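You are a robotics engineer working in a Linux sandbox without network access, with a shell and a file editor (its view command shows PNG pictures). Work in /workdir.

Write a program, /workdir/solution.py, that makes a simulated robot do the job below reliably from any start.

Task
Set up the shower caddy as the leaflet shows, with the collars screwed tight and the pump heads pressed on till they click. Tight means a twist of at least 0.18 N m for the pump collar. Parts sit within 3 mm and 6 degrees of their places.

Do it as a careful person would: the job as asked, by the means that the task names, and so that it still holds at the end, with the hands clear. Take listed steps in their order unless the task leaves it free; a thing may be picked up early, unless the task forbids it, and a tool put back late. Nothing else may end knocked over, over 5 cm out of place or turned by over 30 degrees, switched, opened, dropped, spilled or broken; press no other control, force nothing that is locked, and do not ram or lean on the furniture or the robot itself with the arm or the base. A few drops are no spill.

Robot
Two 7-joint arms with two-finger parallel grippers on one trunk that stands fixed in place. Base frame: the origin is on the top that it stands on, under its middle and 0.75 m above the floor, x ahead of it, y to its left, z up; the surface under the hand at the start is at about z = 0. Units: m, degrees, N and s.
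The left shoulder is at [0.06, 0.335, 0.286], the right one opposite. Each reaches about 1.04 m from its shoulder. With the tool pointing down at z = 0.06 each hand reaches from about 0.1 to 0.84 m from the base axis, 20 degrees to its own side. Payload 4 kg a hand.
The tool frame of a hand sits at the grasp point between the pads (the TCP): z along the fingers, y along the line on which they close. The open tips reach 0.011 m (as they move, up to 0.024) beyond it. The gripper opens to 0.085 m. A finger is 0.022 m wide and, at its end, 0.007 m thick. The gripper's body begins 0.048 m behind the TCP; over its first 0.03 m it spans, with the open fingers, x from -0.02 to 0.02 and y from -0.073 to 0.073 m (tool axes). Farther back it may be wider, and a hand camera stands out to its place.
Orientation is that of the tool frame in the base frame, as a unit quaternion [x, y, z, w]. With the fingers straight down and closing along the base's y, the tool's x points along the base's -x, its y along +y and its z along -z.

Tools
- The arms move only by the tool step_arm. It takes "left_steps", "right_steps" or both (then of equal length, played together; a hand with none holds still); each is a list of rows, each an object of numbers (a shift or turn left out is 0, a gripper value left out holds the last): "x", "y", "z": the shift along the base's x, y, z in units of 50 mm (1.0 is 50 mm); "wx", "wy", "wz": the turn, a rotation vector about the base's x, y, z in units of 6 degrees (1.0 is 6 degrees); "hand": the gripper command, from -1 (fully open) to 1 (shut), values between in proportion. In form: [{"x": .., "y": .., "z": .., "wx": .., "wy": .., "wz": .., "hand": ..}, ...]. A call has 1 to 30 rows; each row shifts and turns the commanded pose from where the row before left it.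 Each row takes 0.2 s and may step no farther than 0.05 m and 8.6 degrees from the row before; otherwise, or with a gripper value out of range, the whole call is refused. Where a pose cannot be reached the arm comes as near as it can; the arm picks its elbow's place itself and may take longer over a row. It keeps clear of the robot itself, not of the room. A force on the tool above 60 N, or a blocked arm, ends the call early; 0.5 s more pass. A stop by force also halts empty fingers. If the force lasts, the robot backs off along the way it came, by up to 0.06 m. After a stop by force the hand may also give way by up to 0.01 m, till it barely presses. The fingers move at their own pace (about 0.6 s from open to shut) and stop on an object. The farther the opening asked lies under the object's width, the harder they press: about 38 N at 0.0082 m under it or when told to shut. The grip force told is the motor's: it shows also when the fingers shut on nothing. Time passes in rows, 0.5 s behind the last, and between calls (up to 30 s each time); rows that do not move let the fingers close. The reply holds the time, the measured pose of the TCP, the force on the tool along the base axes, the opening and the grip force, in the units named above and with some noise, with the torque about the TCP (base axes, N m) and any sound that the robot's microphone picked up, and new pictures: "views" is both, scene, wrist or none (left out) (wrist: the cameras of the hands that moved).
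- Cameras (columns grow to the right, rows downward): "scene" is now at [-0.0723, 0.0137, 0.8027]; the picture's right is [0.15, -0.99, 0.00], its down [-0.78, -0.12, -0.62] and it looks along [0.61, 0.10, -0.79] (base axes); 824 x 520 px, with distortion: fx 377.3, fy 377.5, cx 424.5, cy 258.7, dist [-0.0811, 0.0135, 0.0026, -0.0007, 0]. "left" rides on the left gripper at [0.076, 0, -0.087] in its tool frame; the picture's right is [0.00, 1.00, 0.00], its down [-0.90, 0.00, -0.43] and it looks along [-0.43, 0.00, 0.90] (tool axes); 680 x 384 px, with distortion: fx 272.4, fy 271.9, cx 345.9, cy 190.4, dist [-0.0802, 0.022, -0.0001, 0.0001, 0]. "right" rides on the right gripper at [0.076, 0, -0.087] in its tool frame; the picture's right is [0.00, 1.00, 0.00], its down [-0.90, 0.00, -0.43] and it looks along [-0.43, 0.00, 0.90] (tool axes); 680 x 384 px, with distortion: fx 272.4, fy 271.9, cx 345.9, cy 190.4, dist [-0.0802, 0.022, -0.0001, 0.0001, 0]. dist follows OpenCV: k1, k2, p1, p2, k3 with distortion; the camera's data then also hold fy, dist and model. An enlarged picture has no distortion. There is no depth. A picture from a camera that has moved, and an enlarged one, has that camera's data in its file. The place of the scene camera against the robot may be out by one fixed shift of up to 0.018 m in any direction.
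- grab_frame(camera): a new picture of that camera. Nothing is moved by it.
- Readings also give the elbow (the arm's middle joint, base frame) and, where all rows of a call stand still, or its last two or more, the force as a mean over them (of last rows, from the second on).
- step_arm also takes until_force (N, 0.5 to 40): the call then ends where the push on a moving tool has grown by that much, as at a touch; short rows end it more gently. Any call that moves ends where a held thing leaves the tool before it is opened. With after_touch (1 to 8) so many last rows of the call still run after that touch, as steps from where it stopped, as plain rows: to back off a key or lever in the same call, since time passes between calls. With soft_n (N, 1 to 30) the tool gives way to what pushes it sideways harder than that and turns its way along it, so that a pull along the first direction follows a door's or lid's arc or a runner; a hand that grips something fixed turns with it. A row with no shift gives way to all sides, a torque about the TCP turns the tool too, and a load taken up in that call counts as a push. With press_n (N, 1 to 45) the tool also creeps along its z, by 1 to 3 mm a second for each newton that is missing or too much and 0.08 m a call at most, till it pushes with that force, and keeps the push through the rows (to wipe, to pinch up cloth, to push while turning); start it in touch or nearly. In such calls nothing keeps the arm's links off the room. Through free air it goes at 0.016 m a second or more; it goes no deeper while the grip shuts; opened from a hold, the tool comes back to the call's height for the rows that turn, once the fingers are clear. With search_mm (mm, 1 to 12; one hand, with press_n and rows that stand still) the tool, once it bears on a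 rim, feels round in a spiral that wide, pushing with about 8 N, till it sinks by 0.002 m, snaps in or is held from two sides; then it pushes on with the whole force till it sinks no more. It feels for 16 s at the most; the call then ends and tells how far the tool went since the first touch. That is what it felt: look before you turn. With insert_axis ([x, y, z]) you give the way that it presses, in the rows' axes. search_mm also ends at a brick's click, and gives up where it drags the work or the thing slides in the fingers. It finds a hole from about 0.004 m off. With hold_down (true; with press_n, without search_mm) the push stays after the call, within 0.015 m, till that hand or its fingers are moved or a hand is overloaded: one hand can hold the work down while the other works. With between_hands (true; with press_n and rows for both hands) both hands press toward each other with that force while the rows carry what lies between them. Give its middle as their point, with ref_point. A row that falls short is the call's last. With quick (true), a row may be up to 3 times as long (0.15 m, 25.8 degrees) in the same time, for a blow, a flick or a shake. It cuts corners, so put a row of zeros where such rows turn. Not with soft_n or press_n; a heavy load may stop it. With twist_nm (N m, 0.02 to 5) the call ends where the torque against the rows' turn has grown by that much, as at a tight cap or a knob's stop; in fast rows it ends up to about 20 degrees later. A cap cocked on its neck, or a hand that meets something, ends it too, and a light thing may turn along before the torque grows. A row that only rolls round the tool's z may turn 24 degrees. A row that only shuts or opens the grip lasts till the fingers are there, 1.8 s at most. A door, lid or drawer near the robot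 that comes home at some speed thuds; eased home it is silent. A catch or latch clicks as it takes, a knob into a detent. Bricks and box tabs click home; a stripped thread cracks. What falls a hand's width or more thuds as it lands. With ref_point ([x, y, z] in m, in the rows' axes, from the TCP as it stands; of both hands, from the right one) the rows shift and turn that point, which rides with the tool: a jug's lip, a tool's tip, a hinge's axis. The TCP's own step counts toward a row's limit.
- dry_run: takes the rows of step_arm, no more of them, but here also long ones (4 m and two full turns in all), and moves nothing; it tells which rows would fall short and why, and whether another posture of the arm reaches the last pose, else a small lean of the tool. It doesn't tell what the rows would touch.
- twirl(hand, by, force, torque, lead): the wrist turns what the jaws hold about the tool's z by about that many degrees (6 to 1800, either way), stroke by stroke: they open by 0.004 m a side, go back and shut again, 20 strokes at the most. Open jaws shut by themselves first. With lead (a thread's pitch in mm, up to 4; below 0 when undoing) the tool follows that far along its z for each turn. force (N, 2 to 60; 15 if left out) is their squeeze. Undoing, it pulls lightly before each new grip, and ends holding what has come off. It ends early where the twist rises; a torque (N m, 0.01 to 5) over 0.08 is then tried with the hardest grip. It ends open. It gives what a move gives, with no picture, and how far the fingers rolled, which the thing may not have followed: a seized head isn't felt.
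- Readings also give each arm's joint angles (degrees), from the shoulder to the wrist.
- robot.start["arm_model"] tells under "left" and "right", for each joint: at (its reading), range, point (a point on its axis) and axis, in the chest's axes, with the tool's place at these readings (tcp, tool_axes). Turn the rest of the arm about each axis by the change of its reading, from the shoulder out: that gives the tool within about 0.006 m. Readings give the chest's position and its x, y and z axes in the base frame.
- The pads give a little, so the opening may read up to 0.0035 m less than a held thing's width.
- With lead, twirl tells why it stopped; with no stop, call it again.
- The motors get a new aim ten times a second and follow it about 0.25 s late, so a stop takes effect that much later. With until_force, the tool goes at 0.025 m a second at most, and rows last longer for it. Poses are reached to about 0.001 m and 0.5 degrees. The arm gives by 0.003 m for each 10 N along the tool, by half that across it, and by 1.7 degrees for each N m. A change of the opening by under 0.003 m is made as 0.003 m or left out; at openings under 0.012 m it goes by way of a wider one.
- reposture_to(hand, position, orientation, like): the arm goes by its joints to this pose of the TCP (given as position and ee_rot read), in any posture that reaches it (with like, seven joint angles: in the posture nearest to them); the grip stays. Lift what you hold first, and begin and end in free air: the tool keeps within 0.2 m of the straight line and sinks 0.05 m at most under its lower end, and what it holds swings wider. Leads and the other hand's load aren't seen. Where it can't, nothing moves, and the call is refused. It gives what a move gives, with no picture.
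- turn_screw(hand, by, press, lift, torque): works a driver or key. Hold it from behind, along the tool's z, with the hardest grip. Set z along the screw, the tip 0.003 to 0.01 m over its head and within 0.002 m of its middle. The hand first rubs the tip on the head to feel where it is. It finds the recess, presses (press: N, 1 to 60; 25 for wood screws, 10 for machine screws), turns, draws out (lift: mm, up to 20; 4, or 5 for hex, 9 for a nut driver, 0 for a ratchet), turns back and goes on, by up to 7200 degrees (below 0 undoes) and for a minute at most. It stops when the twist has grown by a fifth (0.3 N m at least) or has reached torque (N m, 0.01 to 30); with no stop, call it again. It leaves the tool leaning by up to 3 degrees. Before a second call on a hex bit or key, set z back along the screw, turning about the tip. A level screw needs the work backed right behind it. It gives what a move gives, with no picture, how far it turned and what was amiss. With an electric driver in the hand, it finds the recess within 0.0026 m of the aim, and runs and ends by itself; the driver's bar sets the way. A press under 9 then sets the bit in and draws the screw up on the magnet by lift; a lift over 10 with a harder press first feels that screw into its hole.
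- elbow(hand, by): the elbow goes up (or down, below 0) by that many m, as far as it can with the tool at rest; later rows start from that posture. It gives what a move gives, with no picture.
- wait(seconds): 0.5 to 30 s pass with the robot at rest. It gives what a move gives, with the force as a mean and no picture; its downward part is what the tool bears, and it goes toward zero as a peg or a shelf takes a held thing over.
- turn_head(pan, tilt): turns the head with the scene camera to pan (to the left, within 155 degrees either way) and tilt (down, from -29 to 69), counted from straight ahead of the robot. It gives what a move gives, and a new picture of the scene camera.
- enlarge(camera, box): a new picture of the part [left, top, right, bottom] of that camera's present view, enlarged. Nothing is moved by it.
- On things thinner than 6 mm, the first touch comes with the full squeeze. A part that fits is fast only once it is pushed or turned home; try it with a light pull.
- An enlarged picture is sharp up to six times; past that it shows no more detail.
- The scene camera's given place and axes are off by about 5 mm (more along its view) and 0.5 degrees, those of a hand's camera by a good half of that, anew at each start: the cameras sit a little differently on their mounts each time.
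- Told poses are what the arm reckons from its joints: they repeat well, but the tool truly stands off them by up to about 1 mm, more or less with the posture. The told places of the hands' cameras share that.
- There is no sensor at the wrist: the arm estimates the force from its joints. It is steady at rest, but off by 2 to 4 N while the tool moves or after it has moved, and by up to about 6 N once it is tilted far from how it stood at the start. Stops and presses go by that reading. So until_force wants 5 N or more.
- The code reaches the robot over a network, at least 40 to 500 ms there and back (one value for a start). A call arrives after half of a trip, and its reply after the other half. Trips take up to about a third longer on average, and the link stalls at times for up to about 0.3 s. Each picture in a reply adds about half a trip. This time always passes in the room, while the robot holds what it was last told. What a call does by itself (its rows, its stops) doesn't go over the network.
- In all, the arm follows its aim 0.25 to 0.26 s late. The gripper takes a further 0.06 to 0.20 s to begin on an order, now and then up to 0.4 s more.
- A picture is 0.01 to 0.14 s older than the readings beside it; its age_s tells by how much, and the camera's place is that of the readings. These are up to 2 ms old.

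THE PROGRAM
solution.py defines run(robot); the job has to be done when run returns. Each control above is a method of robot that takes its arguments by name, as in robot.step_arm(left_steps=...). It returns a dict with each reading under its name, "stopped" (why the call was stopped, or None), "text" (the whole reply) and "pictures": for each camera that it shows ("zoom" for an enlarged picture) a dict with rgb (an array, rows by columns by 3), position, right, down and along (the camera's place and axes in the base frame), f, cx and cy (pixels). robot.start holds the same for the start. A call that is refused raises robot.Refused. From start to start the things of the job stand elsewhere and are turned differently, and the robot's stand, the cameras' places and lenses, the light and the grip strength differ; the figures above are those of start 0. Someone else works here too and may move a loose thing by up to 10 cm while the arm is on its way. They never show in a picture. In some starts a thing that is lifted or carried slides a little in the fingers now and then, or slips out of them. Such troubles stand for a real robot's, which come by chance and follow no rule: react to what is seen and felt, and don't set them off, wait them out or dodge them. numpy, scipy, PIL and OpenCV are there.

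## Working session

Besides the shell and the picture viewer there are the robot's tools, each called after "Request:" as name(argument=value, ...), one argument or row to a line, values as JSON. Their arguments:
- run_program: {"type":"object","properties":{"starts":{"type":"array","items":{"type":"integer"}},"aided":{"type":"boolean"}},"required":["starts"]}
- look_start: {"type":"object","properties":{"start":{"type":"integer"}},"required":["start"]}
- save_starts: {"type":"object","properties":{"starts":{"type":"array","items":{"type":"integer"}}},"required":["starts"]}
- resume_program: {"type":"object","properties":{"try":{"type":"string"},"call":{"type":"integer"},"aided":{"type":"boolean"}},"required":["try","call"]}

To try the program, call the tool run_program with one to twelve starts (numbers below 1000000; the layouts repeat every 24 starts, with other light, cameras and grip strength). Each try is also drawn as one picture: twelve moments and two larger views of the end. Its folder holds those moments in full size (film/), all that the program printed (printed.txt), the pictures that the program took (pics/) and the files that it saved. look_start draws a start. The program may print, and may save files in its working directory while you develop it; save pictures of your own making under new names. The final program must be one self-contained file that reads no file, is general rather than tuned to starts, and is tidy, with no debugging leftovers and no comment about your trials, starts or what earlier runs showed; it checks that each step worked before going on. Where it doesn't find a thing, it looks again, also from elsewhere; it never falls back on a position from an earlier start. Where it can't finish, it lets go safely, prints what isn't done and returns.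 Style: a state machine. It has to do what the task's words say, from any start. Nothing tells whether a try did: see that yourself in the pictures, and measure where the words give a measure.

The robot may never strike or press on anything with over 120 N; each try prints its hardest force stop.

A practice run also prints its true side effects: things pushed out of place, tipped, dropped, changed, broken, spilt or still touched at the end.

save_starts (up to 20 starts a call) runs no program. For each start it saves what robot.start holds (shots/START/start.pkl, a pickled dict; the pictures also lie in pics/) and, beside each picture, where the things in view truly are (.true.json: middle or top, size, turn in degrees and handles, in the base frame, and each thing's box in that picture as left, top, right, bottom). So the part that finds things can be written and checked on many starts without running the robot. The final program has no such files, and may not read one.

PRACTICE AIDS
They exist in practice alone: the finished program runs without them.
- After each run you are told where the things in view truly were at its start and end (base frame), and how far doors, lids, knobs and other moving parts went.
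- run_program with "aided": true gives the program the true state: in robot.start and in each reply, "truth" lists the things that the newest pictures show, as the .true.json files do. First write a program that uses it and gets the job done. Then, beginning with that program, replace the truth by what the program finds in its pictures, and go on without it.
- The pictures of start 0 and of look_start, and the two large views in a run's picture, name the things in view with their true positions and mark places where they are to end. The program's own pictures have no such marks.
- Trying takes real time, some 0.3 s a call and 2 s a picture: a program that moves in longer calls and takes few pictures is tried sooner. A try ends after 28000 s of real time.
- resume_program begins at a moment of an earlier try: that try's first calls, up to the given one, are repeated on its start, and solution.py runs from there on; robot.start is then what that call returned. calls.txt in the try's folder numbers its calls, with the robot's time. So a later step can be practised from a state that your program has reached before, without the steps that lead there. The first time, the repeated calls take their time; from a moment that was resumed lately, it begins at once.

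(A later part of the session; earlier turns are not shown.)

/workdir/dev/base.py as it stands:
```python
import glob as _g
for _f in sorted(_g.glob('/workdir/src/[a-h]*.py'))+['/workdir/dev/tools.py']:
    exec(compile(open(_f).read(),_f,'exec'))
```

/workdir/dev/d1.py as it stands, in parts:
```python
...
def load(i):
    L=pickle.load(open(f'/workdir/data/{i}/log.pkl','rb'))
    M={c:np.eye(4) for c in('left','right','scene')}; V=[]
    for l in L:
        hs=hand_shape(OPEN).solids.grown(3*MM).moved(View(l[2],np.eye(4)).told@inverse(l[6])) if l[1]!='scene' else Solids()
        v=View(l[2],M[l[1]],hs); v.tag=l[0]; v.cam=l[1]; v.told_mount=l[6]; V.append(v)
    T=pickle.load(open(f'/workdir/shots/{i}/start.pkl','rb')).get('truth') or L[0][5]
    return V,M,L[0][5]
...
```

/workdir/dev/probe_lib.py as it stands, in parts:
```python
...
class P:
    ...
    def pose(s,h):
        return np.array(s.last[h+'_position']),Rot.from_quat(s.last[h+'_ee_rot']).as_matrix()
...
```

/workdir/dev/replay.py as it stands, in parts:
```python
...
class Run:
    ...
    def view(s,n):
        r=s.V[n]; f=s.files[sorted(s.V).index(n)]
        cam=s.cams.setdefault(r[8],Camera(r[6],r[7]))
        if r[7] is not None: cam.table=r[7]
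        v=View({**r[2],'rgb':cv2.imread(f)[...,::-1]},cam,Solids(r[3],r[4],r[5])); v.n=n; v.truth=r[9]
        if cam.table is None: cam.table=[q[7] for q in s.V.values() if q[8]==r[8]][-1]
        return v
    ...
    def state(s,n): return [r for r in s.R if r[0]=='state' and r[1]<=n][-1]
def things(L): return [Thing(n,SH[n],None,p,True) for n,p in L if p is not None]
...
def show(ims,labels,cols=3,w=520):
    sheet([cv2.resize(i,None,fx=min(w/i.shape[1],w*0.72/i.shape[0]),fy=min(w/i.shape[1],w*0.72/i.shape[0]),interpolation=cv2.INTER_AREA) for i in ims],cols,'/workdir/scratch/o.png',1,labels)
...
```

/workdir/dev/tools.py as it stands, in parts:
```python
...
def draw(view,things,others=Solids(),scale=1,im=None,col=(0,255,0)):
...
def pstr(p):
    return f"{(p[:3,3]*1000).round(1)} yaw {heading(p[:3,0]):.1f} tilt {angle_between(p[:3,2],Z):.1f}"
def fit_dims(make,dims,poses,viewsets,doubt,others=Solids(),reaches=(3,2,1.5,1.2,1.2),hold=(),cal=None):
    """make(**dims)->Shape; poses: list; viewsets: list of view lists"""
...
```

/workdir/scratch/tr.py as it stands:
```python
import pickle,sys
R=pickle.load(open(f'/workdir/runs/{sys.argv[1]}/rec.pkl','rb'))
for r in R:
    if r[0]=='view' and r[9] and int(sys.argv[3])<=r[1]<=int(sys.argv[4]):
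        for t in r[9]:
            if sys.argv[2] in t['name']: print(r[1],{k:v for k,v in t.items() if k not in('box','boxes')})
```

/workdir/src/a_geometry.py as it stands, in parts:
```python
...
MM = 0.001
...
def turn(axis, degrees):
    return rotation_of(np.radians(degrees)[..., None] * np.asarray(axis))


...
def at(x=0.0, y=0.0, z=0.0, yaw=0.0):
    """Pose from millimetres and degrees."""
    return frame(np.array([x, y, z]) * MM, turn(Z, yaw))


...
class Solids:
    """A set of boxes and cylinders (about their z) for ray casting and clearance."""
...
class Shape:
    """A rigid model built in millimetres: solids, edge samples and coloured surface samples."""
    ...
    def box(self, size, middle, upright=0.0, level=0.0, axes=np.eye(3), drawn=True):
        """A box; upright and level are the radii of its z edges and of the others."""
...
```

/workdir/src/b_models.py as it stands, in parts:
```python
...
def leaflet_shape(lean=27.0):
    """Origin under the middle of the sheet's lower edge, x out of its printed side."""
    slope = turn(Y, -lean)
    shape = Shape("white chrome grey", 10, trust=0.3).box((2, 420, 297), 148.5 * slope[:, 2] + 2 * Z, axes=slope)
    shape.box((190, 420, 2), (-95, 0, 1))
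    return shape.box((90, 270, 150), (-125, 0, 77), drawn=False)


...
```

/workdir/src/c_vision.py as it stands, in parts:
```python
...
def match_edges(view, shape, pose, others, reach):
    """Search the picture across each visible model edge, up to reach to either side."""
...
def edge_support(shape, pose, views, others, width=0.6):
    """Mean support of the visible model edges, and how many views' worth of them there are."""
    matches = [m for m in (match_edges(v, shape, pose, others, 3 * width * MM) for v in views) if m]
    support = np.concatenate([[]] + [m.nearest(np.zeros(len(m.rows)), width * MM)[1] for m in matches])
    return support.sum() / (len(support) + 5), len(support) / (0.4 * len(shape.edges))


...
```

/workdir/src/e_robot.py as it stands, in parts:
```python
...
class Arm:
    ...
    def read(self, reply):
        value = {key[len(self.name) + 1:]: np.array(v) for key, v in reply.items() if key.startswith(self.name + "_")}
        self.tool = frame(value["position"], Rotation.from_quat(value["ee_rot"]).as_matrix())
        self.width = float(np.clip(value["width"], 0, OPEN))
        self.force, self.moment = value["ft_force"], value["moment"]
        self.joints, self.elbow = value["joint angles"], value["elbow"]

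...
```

View /workdir/scratch/o.png

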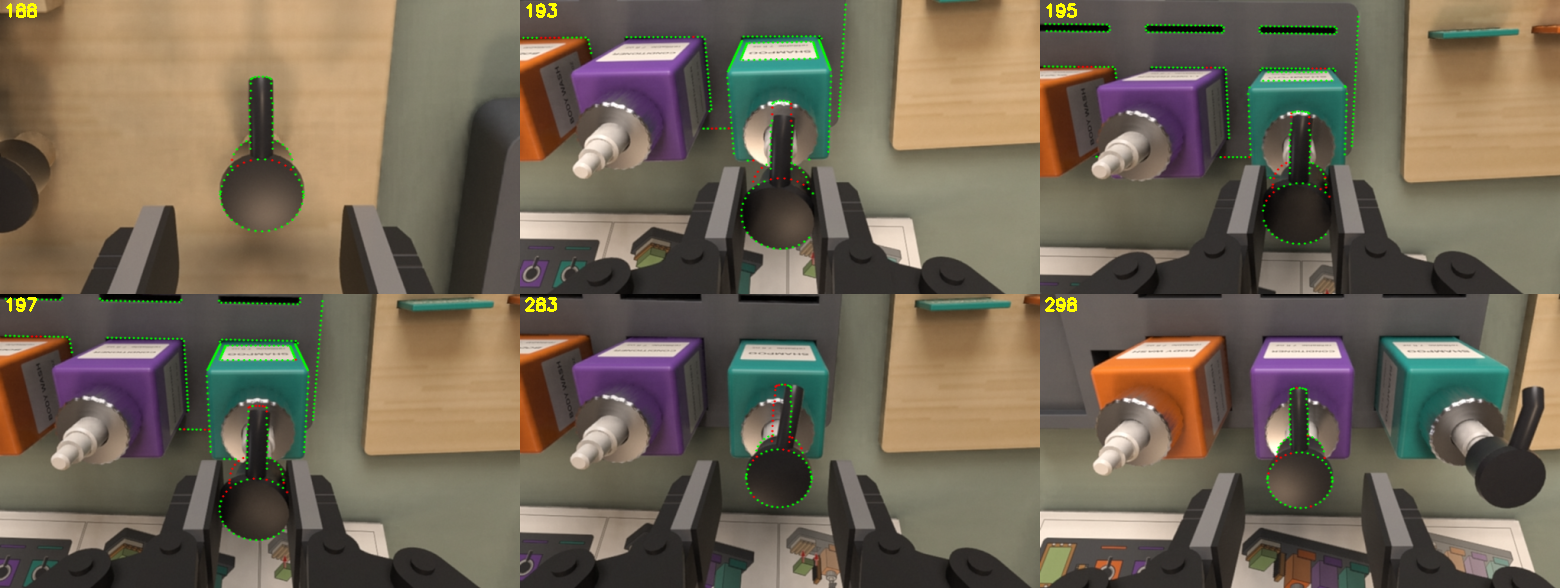

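```bash
cd /workdir && for s in 0 3 8 13 22; do echo "=== $s"; grep -E "SETBACK|Error|REFUSED|left the tool|thud|== |held .*loose" runs/016_start$s/log.txt | grep -vE "held .* d\[-?0\.[0-9], -?0\.[0-9], -?0\.[0-9]\]" | cut -c1-170 | awk '{k=$3" "$4" "$5" "$6" "$7" "$8; if(c[k]++<2) print}' | head -42; done
```

```text
=== 0
[47 125s] == teal bottle right cost 0.2 lean 0 w 50 open 0.066/0.066 from [706.2, -312.4, 10.9] y-139.1 t0.0 cpu 0s real 132s
[54 144s]   held teal bottle #54 firm p0.71 loose p0.79 [1.6, -0.3, -1.9] [-0.2, 0.1, -0.2] -> d[1.6, -0.3, -1.9] r[-0.2, 0.1, -0.2] s0.92 TRUE[0.1, 0.7, -1.2] t0
[59 153s] == purple bottle right cost 0.3 lean 0 w 50 open 0.066/0.066 from [611.1, -277.1, 10.9] y51.2 t0.0 cpu 0s real 175s
[86 216s] == orange bottle right cost 3.7 lean 120 w 50 open 0.066/0.062 THEN left cost 3.7 lean 13 w 25 open 0.037/0.041 from [846.4, -412.3, 23.9] y-131.9 t90.0 cpu 5s 
[95 250s]   held orange bottle #95 firm p0.31 loose p0.85 [0.7, -0.6, 11.9] [-0.3, -1.0, -0.3] -> d[0.7, -0.6, 11.9] r[-0.3, -1.0, -0.3] s0.64 TRUE[-0.2, -0.5, -0.2] t88
[103 271s] REFUSED reposture_to it found no way there; nothing moved
[104 273s] == orange bottle left cost 0.0 lean 13 w 26 open 0.037/0.041 from [511.7, 130.4, 209.7] y15.5 t87.4 cpu 0s real 350s
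[112 290s] == tube left cost 0.1 lean 0 w 14 open 0.03/0.03 from [267.4, 70.4, 116.0] y41.9 t0.0 cpu 0s real 380s
[124 317s] == tube left cost 0.2 lean 0 w 14 open 0.03/0.03 from [217.3, 126.3, 116.0] y41.9 t0.0 cpu 0s real 418s
[136 344s] == tube left cost 0.6 lean 7 w 14 open 0.03/0.03 from [167.3, 182.1, 116.0] y41.9 t0.0 cpu 0s real 452s
[148 373s] == collar left cost 1.2 lean 13 w 34 open 0.05/0.05 from [315.6, 114.0, 10.0] y60.9 t0.0 cpu 7s real 496s
[174 516s] SETBACK collar in check : it does not sit in its place
[174 516s] == collar right cost 1.8 lean 17 w 34 open 0.05/0.05 from [211.4, 226.2, 10.0] y40.6 t0.0 cpu 8s real 781s
[183 550s] SETBACK collar in carry : there is no way to carry it
[184 555s] == collar right cost 0.2 lean 17 w 33 open 0.045/0.049 from [212.1, 225.4, 45.0] y40.8 t0.1 cpu 1s real 835s
[185 562s]     step_arm right {} heard: thud|stopped in row 23 (right hand): the held thing left the tool; the commanded pose is now the measured one F [0.7, -1.4, 1.5] w
[185 562s] SETBACK collar in carry : the right arm was stopped: stopped in row 23 (right hand): the held thing left the tool; the commanded pose is now the measured one
[186 563s] == collar left cost 7.3 lean 7 w 34 open 0.05/0.05 from [145.7, 118.2, 0.0] y1.1 t0.0 cpu 4s real 854s
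[201 632s] SETBACK collar in lower : it does not go in
[202 634s] == collar left cost 0.2 lean 7 w 34 open 0.046/0.05 from [413.4, 28.6, 158.2] y-98.4 t0.3 cpu 0s real 1025s
[208 660s] SETBACK collar in lower : it does not go in
[209 661s] == collar left cost 0.2 lean 7 w 34 open 0.046/0.05 from [413.5, 26.9, 157.7] y-97.0 t0.1 cpu 0s real 1120s
=== 3
[44 111s] == teal bottle right cost 0.2 lean 0 w 50 open 0.066/0.066 from [405.7, -378.9, 10.9] y2.6 t0.0 cpu 0s real 112s
[51 128s]   held teal bottle #51 firm p0.77 loose p0.83 [0.8, -0.1, -1.8] [-0.5, 0.0, 0.0] -> d[0.8, -0.1, -1.8] r[-0.5, 0.0, 0.0] s0.90 TRUE[-0.0, -1.4, -1.7] t0
[56 137s] == purple bottle right cost 0.3 lean 0 w 50 open 0.066/0.066 from [404.9, -264.1, 10.9] y42.1 t0.0 cpu 0s real 152s
[68 160s] == orange bottle right cost 0.3 lean 0 w 50 open 0.066/0.066 from [374.7, -477.9, 10.9] y-153.3 t0.0 cpu 0s real 190s
[80 184s] == tube right cost 0.1 lean 0 w 14 open 0.03/0.03 from [403.5, 195.4, 116.0] y0.1 t0.0 cpu 0s real 226s
[92 212s] == tube right cost 0.2 lean 7 w 14 open 0.03/0.03 from [403.4, 270.4, 116.0] y0.1 t0.0 cpu 0s real 265s
[104 238s] == tube left cost 0.4 lean 0 w 14 open 0.03/0.03 from [403.3, 345.4, 116.0] y0.1 t0.0 cpu 0s real 304s
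[112 256s]   held tube #112 firm p0.70 loose p0.74 [-2.8, -0.9, 2.6] [0.3, -0.5, -0.0] -> d[-0.1, -1.0, -0.0] r[0.3, 0.0, 0.0] s1.42 TRUE[0.2, -0.9, -0.6] t1
[117 268s] == collar left cost 0.3 lean 0 w 34 open 0.05/0.05 from [613.6, 162.8, 10.0] y-10.0 t0.0 cpu 2s real 344s
[139 398s] == collar left cost 0.4 lean 0 w 34 open 0.05/0.05 from [623.5, 234.3, 10.0] y164.2 t0.0 cpu 1s real 577s
[161 540s] == collar left cost 0.4 lean 0 w 34 open 0.05/0.05 from [629.4, 317.6, 10.0] y86.8 t0.0 cpu 0s real 859s
[168 556s]   held collar #168 firm p0.62 loose p0.70 [-1.0, -0.9, 1.0] [-0.9, 0.1, -0.1] -> d[-1.0, -0.9, 1.0] r[-0.9, 0.1, -0.1] s1.10
[185 682s] == head left cost 0.2 lean 0 w 24 open 0.04/0.04 from [528.3, 345.5, 22.0] y0.1 t0.0 cpu 0s real 1156s
[200 727s] == head left cost 0.3 lean 0 w 24 open 0.04/0.04 from [528.4, 270.5, 22.0] y0.1 t0.0 cpu 0s real 1263s
[220 784s] SETBACK head in check : it does not sit in its place
[220 784s] == head left cost 0.7 lean 7 w 24 open 0.04/0.04 from [447.6, -73.8, 144.4] y-111.8 t3.1 cpu 1s real 1397s
[230 818s] SETBACK head in lower : it does not go in
[231 819s] == head left cost 0.2 lean 7 w 24 open 0.036/0.04 from [448.5, -74.3, 166.0] y-105.2 t0.4 cpu 0s real 1478s
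[238 842s] SETBACK head in lower : it does not go in
[261 915s]   held head #261 firm p0.68 loose p0.77 [1.2, 0.2, -0.2] [-0.1, 4.7, 0.1] -> d[1.2, 0.2, -0.2] r[-0.1, 4.7, 0.1] s1.83
[263 918s]   held head #263 firm p0.73 loose p0.80 [1.0, -0.1, -0.5] [-0.1, 2.9, 0.0] -> d[1.0, -0.1, -0.5] r[-0.1, 2.9, 0.0] s1.83
[272 944s]   held head #272 firm p0.58 loose p0.76 [2.0, 0.0, -1.6] [-0.5, 5.3, -0.4] -> d[2.0, 0.0, -1.6] r[-0.5, 5.3, -0.4] s1.91
[276 948s]   held head #276 firm p0.56 loose p0.75 [1.3, 0.5, -0.6] [0.0, 6.6, -0.2] -> d[1.3, 0.5, -0.6] r[0.0, 6.6, -0.2] s2.01
[281 972s] == head left cost 0.8 lean 36 w 24 open 0.036/0.04 from [448.3, -73.4, 164.5] y-103.6 t0.7 cpu 0s real 2009s
[283 973s]   held head #283 firm p0.55 loose p0.75 [1.4, -0.1, -1.2] [-0.3, 6.8, -0.2] -> d[1.4, -0.1, -1.2] r[-0.3, 6.8, -0.2] s1.77
[285 975s]   held head #285 firm p0.55 loose p0.73 [1.1, -0.1, -1.8] [0.4, 5.6, 0.1] -> d[1.1, -0.1, -1.8] r[0.4, 5.6, 0.1] s1.65
[287 977s]   held head #287 firm p0.55 loose p0.70 [1.5, -0.3, -1.8] [-0.1, 7.3, 0.1] -> d[1.5, -0.3, -1.8] r[-0.1, 7.3, 0.1] s1.26
[287 977s] SETBACK head in align : it has slid too far in the fingers
[288 979s] SETBACK head in set_down : there is no place to put it down
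[289 983s] SETBACK head in set_down : there is no place to put it down
=== 8
[49 125s] == teal bottle right cost 0.2 lean 0 w 50 open 0.066/0.066 from [375.1, -401.0, 10.9] y-36.4 t0.0 cpu 0s real 130s
[56 142s]   held teal bottle #56 firm p0.78 loose p0.85 [0.9, -0.2, -1.9] [-0.1, -0.0, -0.1] -> d[0.9, -0.2, -1.9] r[-0.1, -0.0, -0.1] s0.88 TRUE[0.9, -0.1, -1.5] t0
[61 151s] == purple bottle left cost 9.3 lean 80 w 25 open 0.03/0.041 from [431.4, -227.0, 23.9] y172.0 t90.0 cpu 1s real 170s
[70 176s]   held purple bottle #70 firm p0.63 loose p0.71 [-4.7, 0.0, -2.7] [-0.0, -3.0, -0.1] -> d[-4.7, 0.0, -2.7] r[-0.0, -3.0, -0.1] s0.26 TRUE[0.8, -0.2, 5.1] t0
[77 185s] == orange bottle right cost 0.5 lean 0 w 50 open 0.066/0.066 from [406.4, -492.8, 10.3] y-134.8 t16.7 cpu 0s real 221s
[92 222s] == tube right cost 0.1 lean 0 w 14 open 0.03/0.03 from [403.7, 195.1, 116.0] y0.1 t0.0 cpu 0s real 277s
[104 250s] == tube right cost 0.2 lean 7 w 14 open 0.03/0.03 from [403.6, 270.1, 116.0] y0.1 t0.0 cpu 0s real 317s
[116 278s] == tube left cost 0.4 lean 0 w 14 open 0.03/0.03 from [403.5, 345.1, 116.0] y0.1 t0.0 cpu 0s real 353s
[129 307s] == collar left cost 0.4 lean 0 w 34 open 0.05/0.05 from [625.9, 214.1, 10.0] y162.5 t0.0 cpu 2s real 396s
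[151 449s] == collar left cost 0.7 lean 13 w 34 open 0.05/0.05 from [638.1, 341.6, 7.6] y-80.6 t28.9 cpu 2s real 680s
[172 589s] == collar left cost 0.8 lean 7 w 34 open 0.05/0.05 from [474.9, 302.1, 10.0] y40.7 t0.0 cpu 1s real 962s
[193 726s] == head left cost 0.3 lean 0 w 24 open 0.04/0.04 from [528.5, 345.2, 22.0] y0.1 t0.0 cpu 0s real 1241s
[208 771s] == head left cost 0.2 lean 0 w 24 open 0.04/0.04 from [528.6, 270.2, 22.0] y0.1 t0.0 cpu 0s real 1341s
[223 816s] == head left cost 0.2 lean 0 w 24 open 0.04/0.04 from [528.7, 195.2, 22.0] y0.1 t0.0 cpu 0s real 1448s
[243 870s] SETBACK head in check : it does not sit in its place
[243 870s] == head left cost 0.5 lean 13 w 24 open 0.04/0.04 from [511.0, -15.0, 149.4] y0.1 t12.4 cpu 0s real 1582s
[258 908s] SETBACK head in lower : it does not go in
[259 909s] == head left cost 0.1 lean 13 w 24 open 0.036/0.04 from [514.5, -15.2, 168.1] y-0.9 t0.4 cpu 0s real 1711s
[261 910s]   held head #261 firm p0.56 loose p0.74 [-2.4, -0.1, -2.0] [-0.1, -7.2, 0.0] -> d[-2.4, -0.1, -2.0] r[-0.1, -7.2, 0.0] s1.38 TRUE[1.2, -0.6, 0.8] t7
[263 913s]   held head #263 firm p0.70 loose p0.77 [-2.3, 0.0, -1.2] [0.0, -9.2, 0.1] -> d[-2.3, 0.0, -1.2] r[0.0, -9.2, 0.1] s1.22 TRUE[1.3, -0.5, 1.2] t10
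[265 915s]   held head #265 firm p0.68 loose p0.78 [-1.5, 0.0, -2.2] [-0.0, -8.3, 0.1] -> d[-1.5, 0.0, -2.2] r[-0.0, -8.3, 0.1] s1.22 TRUE[1.2, -0.6, 1.0] t10
[272 929s]     step_arm left {} heard: thud|stops so far: 1, the hardest at 60 N F [1.1, 0.8, 0.8] w 0.0396
[278 938s] SETBACK head in check : it does not sit in its place
[379 1189s] == head left cost 3.3 lean 101 w 6 open 0.022/0.018 THEN right cost 3.3 lean 0 w 24 open 0.036/0.04 from [343.5, -7.7, 10.9] y64.8 t84.4 cpu 3s real 2118s
[385 1206s] SETBACK head in grasp : the fingers missed it
[389 1213s] == head left cost 3.0 lean 101 w 6 open 0.015/0.018 THEN right cost 3.0 lean 0 w 24 open 0.036/0.04 from [344.3, -7.2, 11.4] y73.8 t87.4 cpu 3s real 2149s
[391 1219s] SETBACK head in approach : it is not where it was
[397 1229s] == head right cost 3.4 lean 101 w 6 open 0.022/0.018 THEN left cost 3.4 lean 7 w 24 open 0.036/0.04 from [344.7, -6.8, 11.7] y72.5 t86.6 cpu 3s real 2169s
[404 1247s] SETBACK head in grasp : the fingers missed it
[444 1355s] SETBACK head in find : the head is not to be found
ValueError: matmul: Input operand 0 does not have enough dimensions (has 0, gufunc core with signature (n?,k),(k,m?)->(n?,m?) requires 1)
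=== 13
[45 122s] == teal bottle right cost 0.4 lean 0 w 50 open 0.066/0.066 from [399.2, -357.9, 10.9] y-2.4 t0.0 cpu 0s real 127s
[57 149s] == purple bottle right cost 0.2 lean 0 w 50 open 0.066/0.066 from [392.6, -280.8, 10.9] y72.9 t0.0 cpu 0s real 168s
[69 173s] == orange bottle right cost 0.1 lean 0 w 50 open 0.066/0.066 from [396.0, -432.6, 10.9] y-2.5 t0.0 cpu 0s real 204s
[81 199s] == tube right cost 0.1 lean 0 w 14 open 0.03/0.03 from [438.9, 191.3, 116.0] y6.9 t0.0 cpu 0s real 243s
[93 226s] == tube right cost 0.3 lean 7 w 14 open 0.03/0.03 from [429.9, 265.8, 116.0] y6.9 t0.0 cpu 0s real 284s
[105 255s] == tube left cost 0.4 lean 0 w 14 open 0.03/0.03 from [421.0, 340.2, 116.0] y6.9 t0.0 cpu 0s real 323s
[108 261s] SETBACK tube in approach : it is not where it was
[143 348s] SETBACK tube in find : the tube is not to be found
[177 468s] SETBACK tube in find : the tube is not to be found
[261 761s] SETBACK tube in finish : the right arm has no clear way back
[261 761s] SETBACK tube in finish : the right arm has no clear way back
=== 22
[48 123s] == teal bottle right cost 0.3 lean 0 w 50 open 0.066/0.066 from [369.3, -373.6, 10.9] y-77.2 t0.0 cpu 0s real 124s
[60 150s] == purple bottle right cost 0.1 lean 0 w 50 open 0.066/0.066 from [389.9, -296.0, 10.9] y-3.5 t0.0 cpu 0s real 165s
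[73 189s] == orange bottle right cost 0.1 lean 0 w 50 open 0.066/0.066 from [401.3, -467.8, 10.9] y76.8 t0.0 cpu 0s real 238s
[85 213s] == tube right cost 0.1 lean 0 w 14 open 0.03/0.03 from [404.2, 195.6, 116.0] y0.1 t0.0 cpu 0s real 273s
[97 240s] == tube right cost 0.2 lean 7 w 14 open 0.03/0.03 from [404.0, 270.6, 116.0] y0.1 t0.0 cpu 0s real 312s
[109 267s] == tube left cost 0.4 lean 0 w 14 open 0.03/0.03 from [403.9, 345.6, 116.0] y0.1 t0.0 cpu 0s real 349s
[122 296s] == collar left cost 0.8 lean 7 w 34 open 0.05/0.05 from [624.4, 222.7, 10.0] y115.2 t0.0 cpu 2s real 390s
[145 457s] == collar left cost 1.6 lean 13 w 34 open 0.05/0.05 from [463.4, 315.0, 10.0] y-145.0 t0.0 cpu 2s real 712s
[211 698s] SETBACK collar in find : the collar is not to be found
[259 867s] SETBACK collar in find : the collar is not to be found
```

```bash
cd /workdir && grep -n -B3 -A3 "robot's body" runs/016_start*/log.txt | cut -c1-420 | head -30; sed -n '/^\[24[0-9]/,$p' runs/016_start13/log.txt | cut -c1-260 | head -30; sed -n '/^\[174/,/^\[187/p' runs/016_start0/log.txt | cut -c1-260
```

```text
runs/016_start13/log.txt-112-[112 269s]   note tube [131.2, 297.4, 86.5] y-101.5 t30.0 p0.09 c0.30 s0.48
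runs/016_start13/log.txt-113-[115 281s]   look [0.18, 0.14, 0.02] #115 eye [-0.07, 0.14, 0.3] 11s
runs/016_start13/log.txt-114-[115 281s]   note tube [113.0, 330.8, 99.5] y-13.6 t0.0 p0.29 c0.12 s0.79
runs/016_start13/log.txt:115:[116 284s]     step_arm left {} left hand out of reach, approached as far as the arm can: row 7 (row 7: the arm would meet the robot's body; short by 0.013 m and 7.0 degrees) F [0.2, 0.7, 0.5] w 0.0853
runs/016_start13/log.txt-116-[117 284s]   look [0.11, 0.33, 0.07] #117 eye [0.02, 0.17, 0.33] 4s
runs/016_start13/log.txt-117-[118 287s]     elbow left {'by': 0.023011828996385764}  F [0.2, 0.2, 1.0] w 0.0853
runs/016_start13/log.txt:118:[119 291s]     step_arm left {} left hand out of reach, approached as far as the arm can: row 8 (row 8: the arm would meet the robot's body; short by 0.011 m and 7.0 degrees) F [0.3, 0.0, 0.6] w 0.0853
runs/016_start13/log.txt:119:[120 292s]     step_arm left {} left hand out of reach, approached as far as the arm can: row 3 (row 3: the arm would meet the robot's body; short by 0.011 m and 0.0 degrees) F [0.5, 0.8, 0.2] w 0.0853
runs/016_start13/log.txt-120-[121 292s]   look [0.11, 0.33, 0.07] #121 eye [0.04, 0.19, 0.39] 8s
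runs/016_start13/log.txt-121-[121 292s]   note tube [90.6, 310.9, 101.8] y143.6 t11.0 p0.16 c0.38 s1.32
runs/016_start13/log.txt:122:[122 294s]     step_arm left {} left hand out of reach, approached as far as the arm can: row 1 (row 1: the arm would meet the robot's body; short by 0.007 m and 2.0 degrees) F [0.6, 1.2, 0.5] w 0.0853
runs/016_start13/log.txt-123-[123 294s]   look [0.54, 0.34, 0.02] #123 eye [0.04, 0.19, 0.39] 3s
runs/016_start13/log.txt-124-[123 294s]   note tube [91.6, 307.1, 96.8] y68.7 t13.7 p0.18 c0.37 s1.32
runs/016_start13/log.txt:125:[124 296s]     step_arm left {} left hand out of reach, approached as far as the arm can: row 1 (row 1: the arm would meet the robot's body; short by 0.009 m and 3.0 degrees) F [0.4, 1.4, 0.4] w 0.0853
runs/016_start13/log.txt-126-[125 296s]   look [0.54, 0.33, 0.02] #125 eye [0.04, 0.19, 0.39] 3s
runs/016_start13/log.txt-127-[125 296s]   note tube [92.0, 307.9, 98.2] y107.3 t16.5 p0.18 c0.37 s1.30
runs/016_start13/log.txt:128:[126 298s]     step_arm left {} left hand out of reach, approached as far as the arm can: row 1 (row 1: the arm would meet the robot's body; short by 0.009 m and 3.0 degrees) F [0.4, 1.4, 0.3] w 0.0853
runs/016_start13/log.txt-129-[127 298s]   look [0.53, 0.33, 0.02] #127 eye [0.04, 0.19, 0.39] 3s
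runs/016_start13/log.txt-130-[127 298s]   note tube [91.9, 307.5, 92.5] y-49.5 t14.8 p0.18 c0.39 s1.18
runs/016_start13/log.txt:131:[128 301s]     step_arm left {} left hand out of reach, approached as far as the arm can: row 1 (row 1: the arm would meet the robot's body; short by 0.01 m and 3.0 degrees) F [0.4, 1.4, 0.3] w 0.0853
runs/016_start13/log.txt-132-[129 301s]   look [0.54, 0.34, 0.02] #129 eye [0.04, 0.19, 0.39] 3s
runs/016_start13/log.txt-133-[129 301s]   note tube [452.2, 176.6, 93.6] y-174.2 t20.0 p0.22 c0.07 s0.51
runs/016_start13/log.txt-134-[131 306s]   look [0.44, 0.17, 0.06] #131 eye [0.6, 0.17, 0.3] 6s
--
runs/016_start22/log.txt-182-[202 674s]     reposture_to right {}  F [0.3, 0.4, 0.0] w 0.0853
runs/016_start22/log.txt-183-[204 676s]   look [0.63, 0.34, 0.02] #204 eye [0.61, 0.43, 0.39] 9s
runs/016_start22/log.txt-184-[204 676s]   note collar [284.3, -163.7, 9.2] y97.4 t57.9 p0.29 c0.60 s1.30
runs/016_start22/log.txt:185:[205 684s]     step_arm left {} left hand out of reach, approached as far as the arm can: row 27 (row 27: the arm would meet the robot's body; short by 0.005 m and 3.0 degrees) F [-1.0, -0.3, 2.4] w 0.0853
runs/016_start22/log.txt-186-[206 684s]   look [0.24, 0.14, 0.02] #206 eye [0.12, 0.37, 0.3] 8s
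runs/016_start22/log.txt-187-[206 684s]   note collar [284.3, -163.7, 9.3] y-80.2 t57.7 p0.29 c0.59 s1.31
[241 693s]   look [0.24, -0.05, 0.02] #241 eye [0.16, 0.01, 0.39] 7s
[241 693s]   note tube [92.7, 309.8, 99.5] y2.5 t0.0 p0.15 c0.42 s1.44
[242 697s]     elbow left {'by': 0.02134396497882063}  F [1.8, 0.5, -0.6] w 0.0853
[244 702s]   look [0.24, -0.05, 0.02] #244 eye [0.36, 0.17, 0.3] 8s
[244 702s]   note tube [95.9, 315.4, 96.4] y138.6 t15.3 p0.14 c0.42 s1.52
[244 702s] SETBACK tube in find : the tube is not to be found
[244 702s] STATE recover
[246 710s]     reposture_to left {}  F [0.9, 2.4, 1.3] w 0.0853
[248 712s]   look [0.24, -0.07, 0.02] #248 eye [0.36, -0.29, 0.3] 9s
[248 712s]   note tube [90.8, 312.2, 104.5] y111.3 t8.2 p0.17 c0.42 s1.44
[250 718s]   look [0.24, -0.06, 0.02] #250 eye [0.2, -0.31, 0.3] 5s
[250 718s]   note tube [94.0, 318.0, 99.3] y151.1 t10.2 p0.14 c0.41 s1.60
[253 728s]   look [0.24, -0.06, 0.02] #253 eye [0.49, -0.06, 0.3] 9s
[253 728s]   note tube [92.9, 315.0, 101.0] y-175.1 t11.4 p0.14 c0.42 s1.57
[256 740s]   look [0.24, -0.06, 0.02] #256 eye [0.0, -0.15, 0.3] 12s
[256 740s]   note tube [92.6, 309.7, 99.5] y-138.3 t0.0 p0.15 c0.39 s1.37
[257 746s]     elbow right {'by': 0.11231474361279348}  F [-2.0, 1.0, 0.2] w 0.0853
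[259 753s]   look [0.23, -0.06, 0.02] #259 eye [0.14, 0.09, 0.35] 12s
[259 753s]   note tube [90.4, 312.5, 104.0] y86.6 t9.2 p0.17 c0.41 s1.43
[261 761s]   look [0.24, -0.05, 0.02] #261 eye [0.19, 0.2, 0.3] 8s
[261 761s]   note tube [90.1, 312.9, 104.0] y92.8 t10.1 p0.17 c0.43 s1.46
[261 761s] SETBACK tube in find : the right arm has no clear way back
[261 761s] STATE recover
[261 761s] SETBACK tube in find : the right arm has no clear way back
[261 761s] STATE recover
[261 761s] SETBACK tube in find : the right arm has no clear way back
[261 761s] STATE recover
[261 761s] SETBACK tube in find : the right arm has no clear way back
[261 761s] STATE recover
[261 761s] SETBACK tube in find : the right arm has no clear way back
[174 516s]   look [0.41, 0.03, 0.11] #174 eye [0.39, -0.14, 0.28] 4s
[174 516s]   note collar [411.9, 27.6, -0.0] y-74.7 t0.0 p0.00 c0.00 s0.12
[174 516s] SETBACK collar in check : it does not sit in its place
[174 516s] STATE recover
[174 516s] == collar right cost 1.8 lean 17 w 34 open 0.05/0.05 from [211.4, 226.2, 10.0] y40.6 t0.0 cpu 8s real 781s
[176 531s]     reposture_to left {}  F [0.3, -0.1, 0.8] w 0.0847
[179 540s]   sight collar #179 d[0.5, 0.2, -0.1] r[0.0, 0.1, 0.0] p0.60 c0.80 e0.54 s0.99 TRUE[-0.9, -0.4, -0.2] t0
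[180 544s]   feel met=False tool [216.4, 227.0, 36.2] y-169.3 t162.5 part  F[1.9, -1.0, 1.5]
[181 546s]   grip 0 w=0.0333
[183 550s]     elbow right {'by': 0.10522219119447268}  F [1.4, -1.1, 0.5] w 0.0333
[183 550s] SETBACK collar in carry : there is no way to carry it
[183 550s] STATE recover
[184 555s]   grip 0 w=0.0333
[184 555s] == collar right cost 0.2 lean 17 w 33 open 0.045/0.049 from [212.1, 225.4, 45.0] y40.8 t0.1 cpu 1s real 835s
[185 562s]     step_arm right {} heard: thud|stopped in row 23 (right hand): the held thing left the tool; the commanded pose is now the measured one F [0.7, -1.4, 1.5] w 0.0
[185 562s] SETBACK collar in carry : the right arm was stopped: stopped in row 23 (right hand): the held thing left the tool; the commanded pose is now the measured one
[185 562s] STATE recover
[186 563s]   grip 0 w=0.0
[186 563s] == collar left cost 7.3 lean 7 w 34 open 0.05/0.05 from [145.7, 118.2, 0.0] y1.1 t0.0 cpu 4s real 854s
[187 569s]     elbow right {'by': 0.10871933299610681}  F [0.4, -0.7, 1.5] w 0.0
```

```bash
cd /workdir && export OMP_NUM_THREADS=1 OPENBLAS_NUM_THREADS=1 && grep -h "fixture leaflet" runs/016_*/log.txt | sort -u | cut -c1-150; python3 scratch/tr.py 016_start22 leaf 0 30 | head -2;  python3 scratch/tr.py 016_start22 tub 0 30 | grep -v tube | head -2; python3 - <<'E'
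import json,glob
for s in (22,0,9):
  for f in glob.glob(f'/workdir/shots/{s}/pics/*scene*.true.json'):
    d=json.load(open(f)); d=d if isinstance(d,list) else d.get('things',d)
    print(s,[ (t['name'],t.get('centre'),t.get('size'),t.get('yaw')) for t in d if not any(k in t['name'] for k in('bottle','plate','pump','soap','dish','brush'))])
E
cat > scratch/lf.py <<'E'
import sys; sys.argv=['x']
exec(open('/workdir/dev/replay.py').read())
run=Run('016_start22'); S=run.state(60); T=things(S[3]); lf=[t for t in T if t.name=='leaflet'][0]
ims=[];lab=[]
for n in sorted(run.V):
    if n>210: break
    v=run.view(n); m=match_edges(v,lf.shape,lf.pose,Solids(),2*MM)
    if m and len(m.rows)>90 and v.focal[0]<500: ims.append(draw(v,[(lf.shape,lf.pose)])); lab.append(str(n))
print(lab); k=np.linspace(0,len(ims)-1,6).astype(int)
show([ims[i] for i in k],[lab[i] for i in k],2,780)
E
python3 scratch/lf.py
```

```text
[35 88s]   fixture leaflet [294.1, -59.6, 0.0] y2.1 t0.0 
[36 98s]   fixture leaflet [286.4, -66.7, 0.0] y0.3 t0.0 
[37 106s]   fixture leaflet [397.8, -190.7, 0.0] y40.2 t0.0 
[38 102s]   fixture leaflet [349.8, -145.1, -0.0] y37.2 t0.0 
[39 100s]   fixture leaflet [283.8, 32.4, 0.0] y2.1 t0.0 
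[40 103s]   fixture leaflet [313.0, -56.7, 0.0] y-8.4 t0.0 
[44 111s]   fixture leaflet [294.1, -59.6, 0.0] y2.1 t0.0 
[45 122s]   fixture leaflet [286.4, -66.7, 0.0] y0.3 t0.0 
[46 130s]   fixture leaflet [397.8, -190.7, 0.0] y40.2 t0.0 
[47 125s]   fixture leaflet [349.8, -145.1, -0.0] y37.2 t0.0 
[48 123s]   fixture leaflet [283.8, 32.4, 0.0] y2.1 t0.0 
[49 125s]   fixture leaflet [313.0, -56.7, 0.0] y-8.4 t0.0 
22 [('shower caddy', [0.501, -0.13, 0.015], [0.336, 0.108, 0.03], -162.0)]
0 [('shower caddy', [0.527, -0.036, 0.015], [0.336, 0.108, 0.03], -23.0)]
9 [('shower caddy', [0.481, -0.153, 0.015], [0.336, 0.108, 0.03], 59.0)]
['5', '48', '87', '117', '185', '196', '206']
```

View /workdir/scratch/o.png

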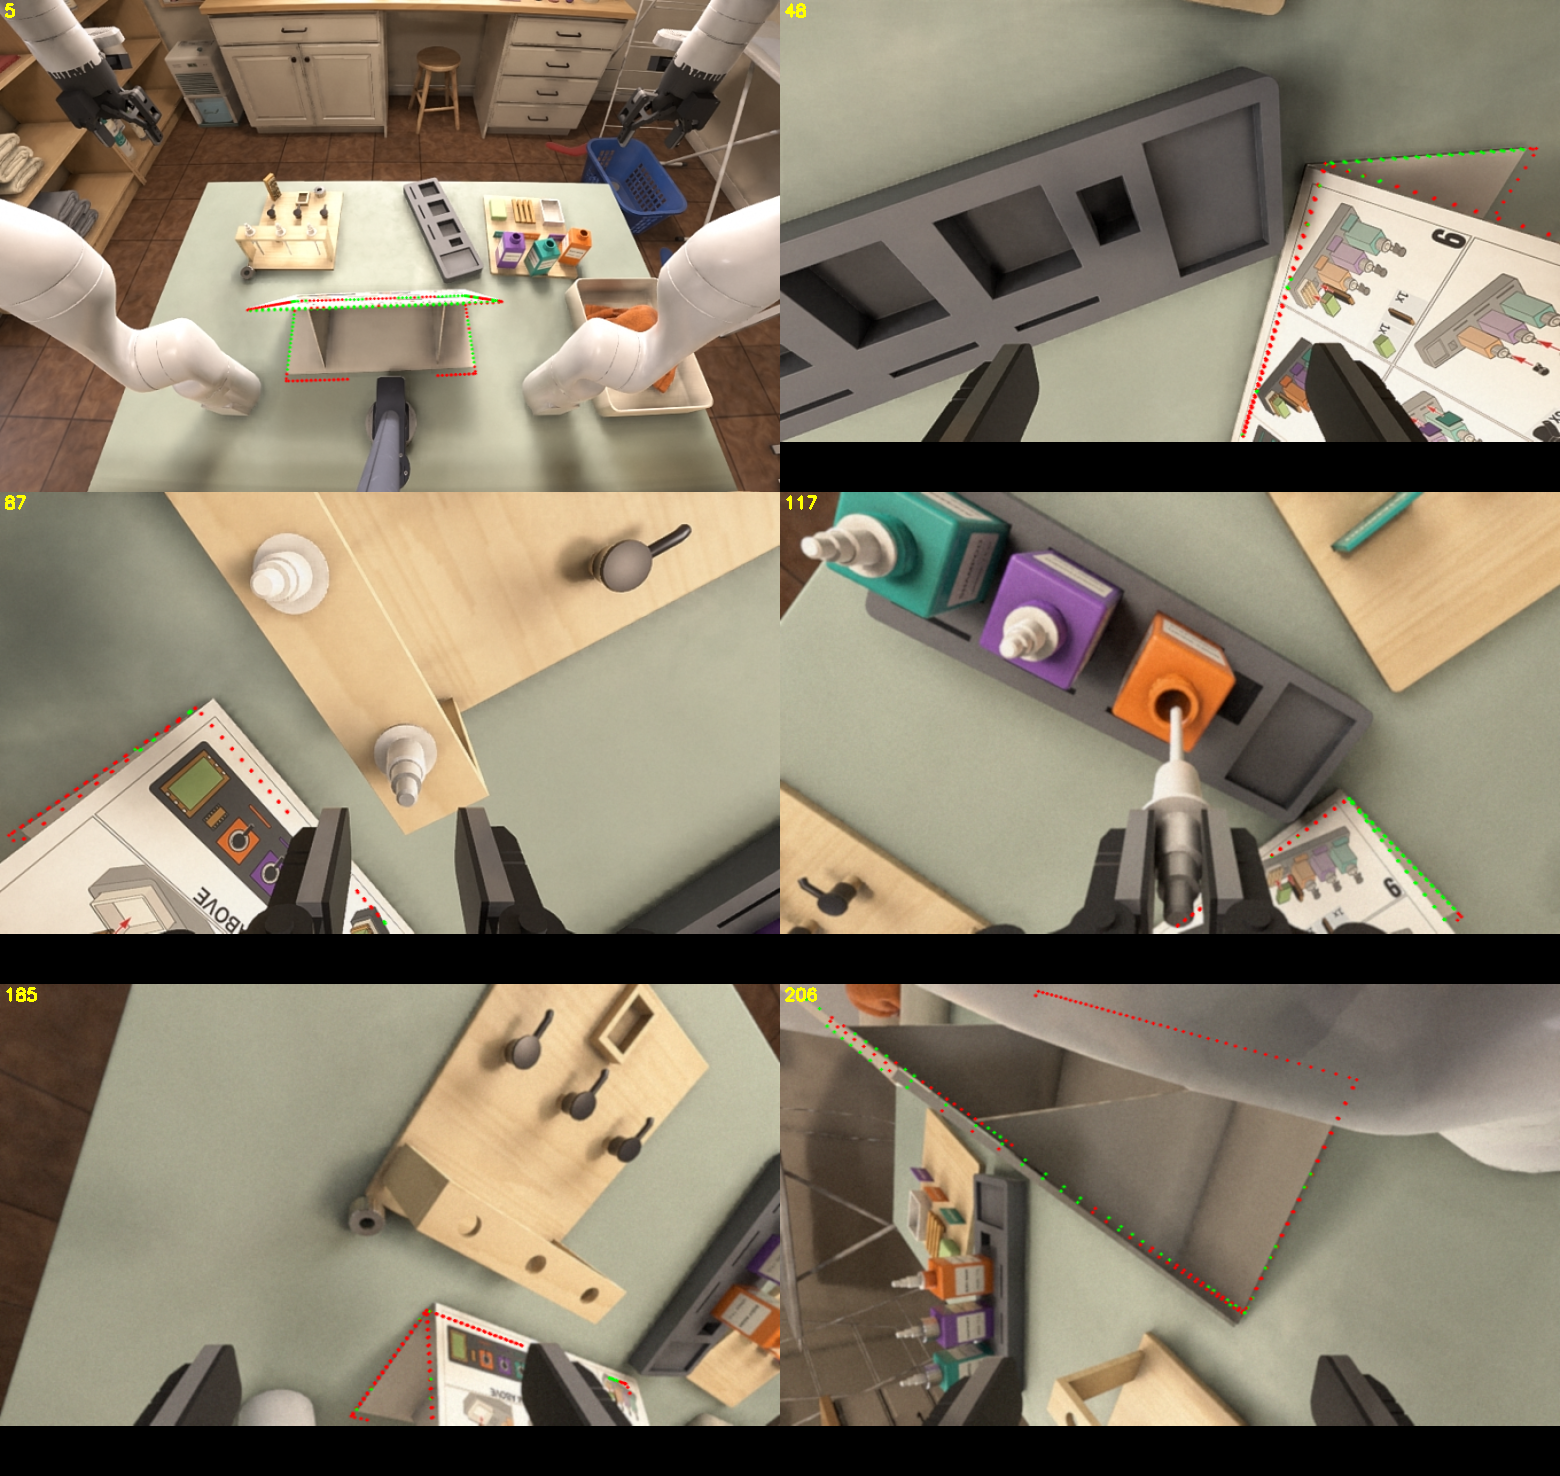

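```bash
cd /workdir && export OMP_NUM_THREADS=1 OPENBLAS_NUM_THREADS=1 && cat > scratch/lf2.py <<'E'
import sys; sys.argv=['x']
exec(open('/workdir/dev/replay.py').read())
def make(t=6,w=420,h=297,lean=27,L=195,bt=3,bx=0,z0=2,bw=420):
    slope=turn(Y,-lean)
    s=Shape("white chrome grey",10).box((t,w,h),(h/2)*slope[:,2]-t/2*slope[:,0]+z0*Z,axes=slope)
    return s.box((L,bw,bt),(-L/2+bx,0,bt/2))
poses=[];vs=[]
for name,top in(('016_start22',210),('016_start13',262),('016_start8',130)):
    run=Run(name); S=run.state(60); T=things(S[3]); lf=[t for t in T if t.name=='leaflet'][0]; V=[]
    for n in sorted(run.V):
        if n>top: break
        v=run.view(n); m=match_edges(v,lf.shape,lf.pose,Solids(),2*MM)
        if m and len(m.rows)>50 and n>5: V.append(v)
    V=V[:22]; print(name,[v.n for v in V]); vs.append(V); poses.append(lf.pose@at(10))
d,poses=fit_dims(make,dict(t=6,w=420,h=297,lean=27,L=195,bt=3,bx=0,z0=2,bw=420),poses,vs,(10,10,.01,.001,.001,2),reaches=(14,12,10,8,8,6,6,5,4,4,3,3,2,2))
S=make(**d)
for p,V in zip(poses,vs): print(pstr(p),edge_support(S,p,V,Solids(),1.0))
ims=[draw(v,[(S,poses[0])]) for v in vs[0]]; k=np.linspace(0,len(ims)-1,6).astype(int)
show([ims[i] for i in k],[str(vs[0][i].n) for i in k],2,700)
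E
python3 scratch/lf2.py
```

```text
016_start22 [18, 25, 30, 34, 39, 48, 85, 87, 99, 117, 122, 185, 196, 198, 206, 208]
016_start13 [7, 22, 24, 26, 31, 36, 38, 43, 47, 52, 57, 59, 64, 69, 88, 93, 105, 112, 115, 131, 139, 143]
016_start8 [7, 9, 11, 27, 29, 35, 61, 77, 87, 94, 99, 104, 119, 124, 129]
t=0.09(0.10) w=420.21(0.11) h=294.49(0.27) lean=29.84(0.04) L=187.58(0.17) bt=2.53(0.15) bx=-5.48(0.12) z0=5.02(0.08) bw=418.85(0.12)
[300.8  32.1   0. ] yaw 2.2 tilt 0.0 (np.float64(0.6863209732873718), 6.433823529411764)
[291.9 -67.2   0.2] yaw -0.6 tilt 0.0 (np.float64(0.7111305536510963), 6.369485294117647)
[315.1 -56.    0.2] yaw -8.6 tilt 0.0 (np.float64(0.7767010805106849), 3.3455882352941173)
```

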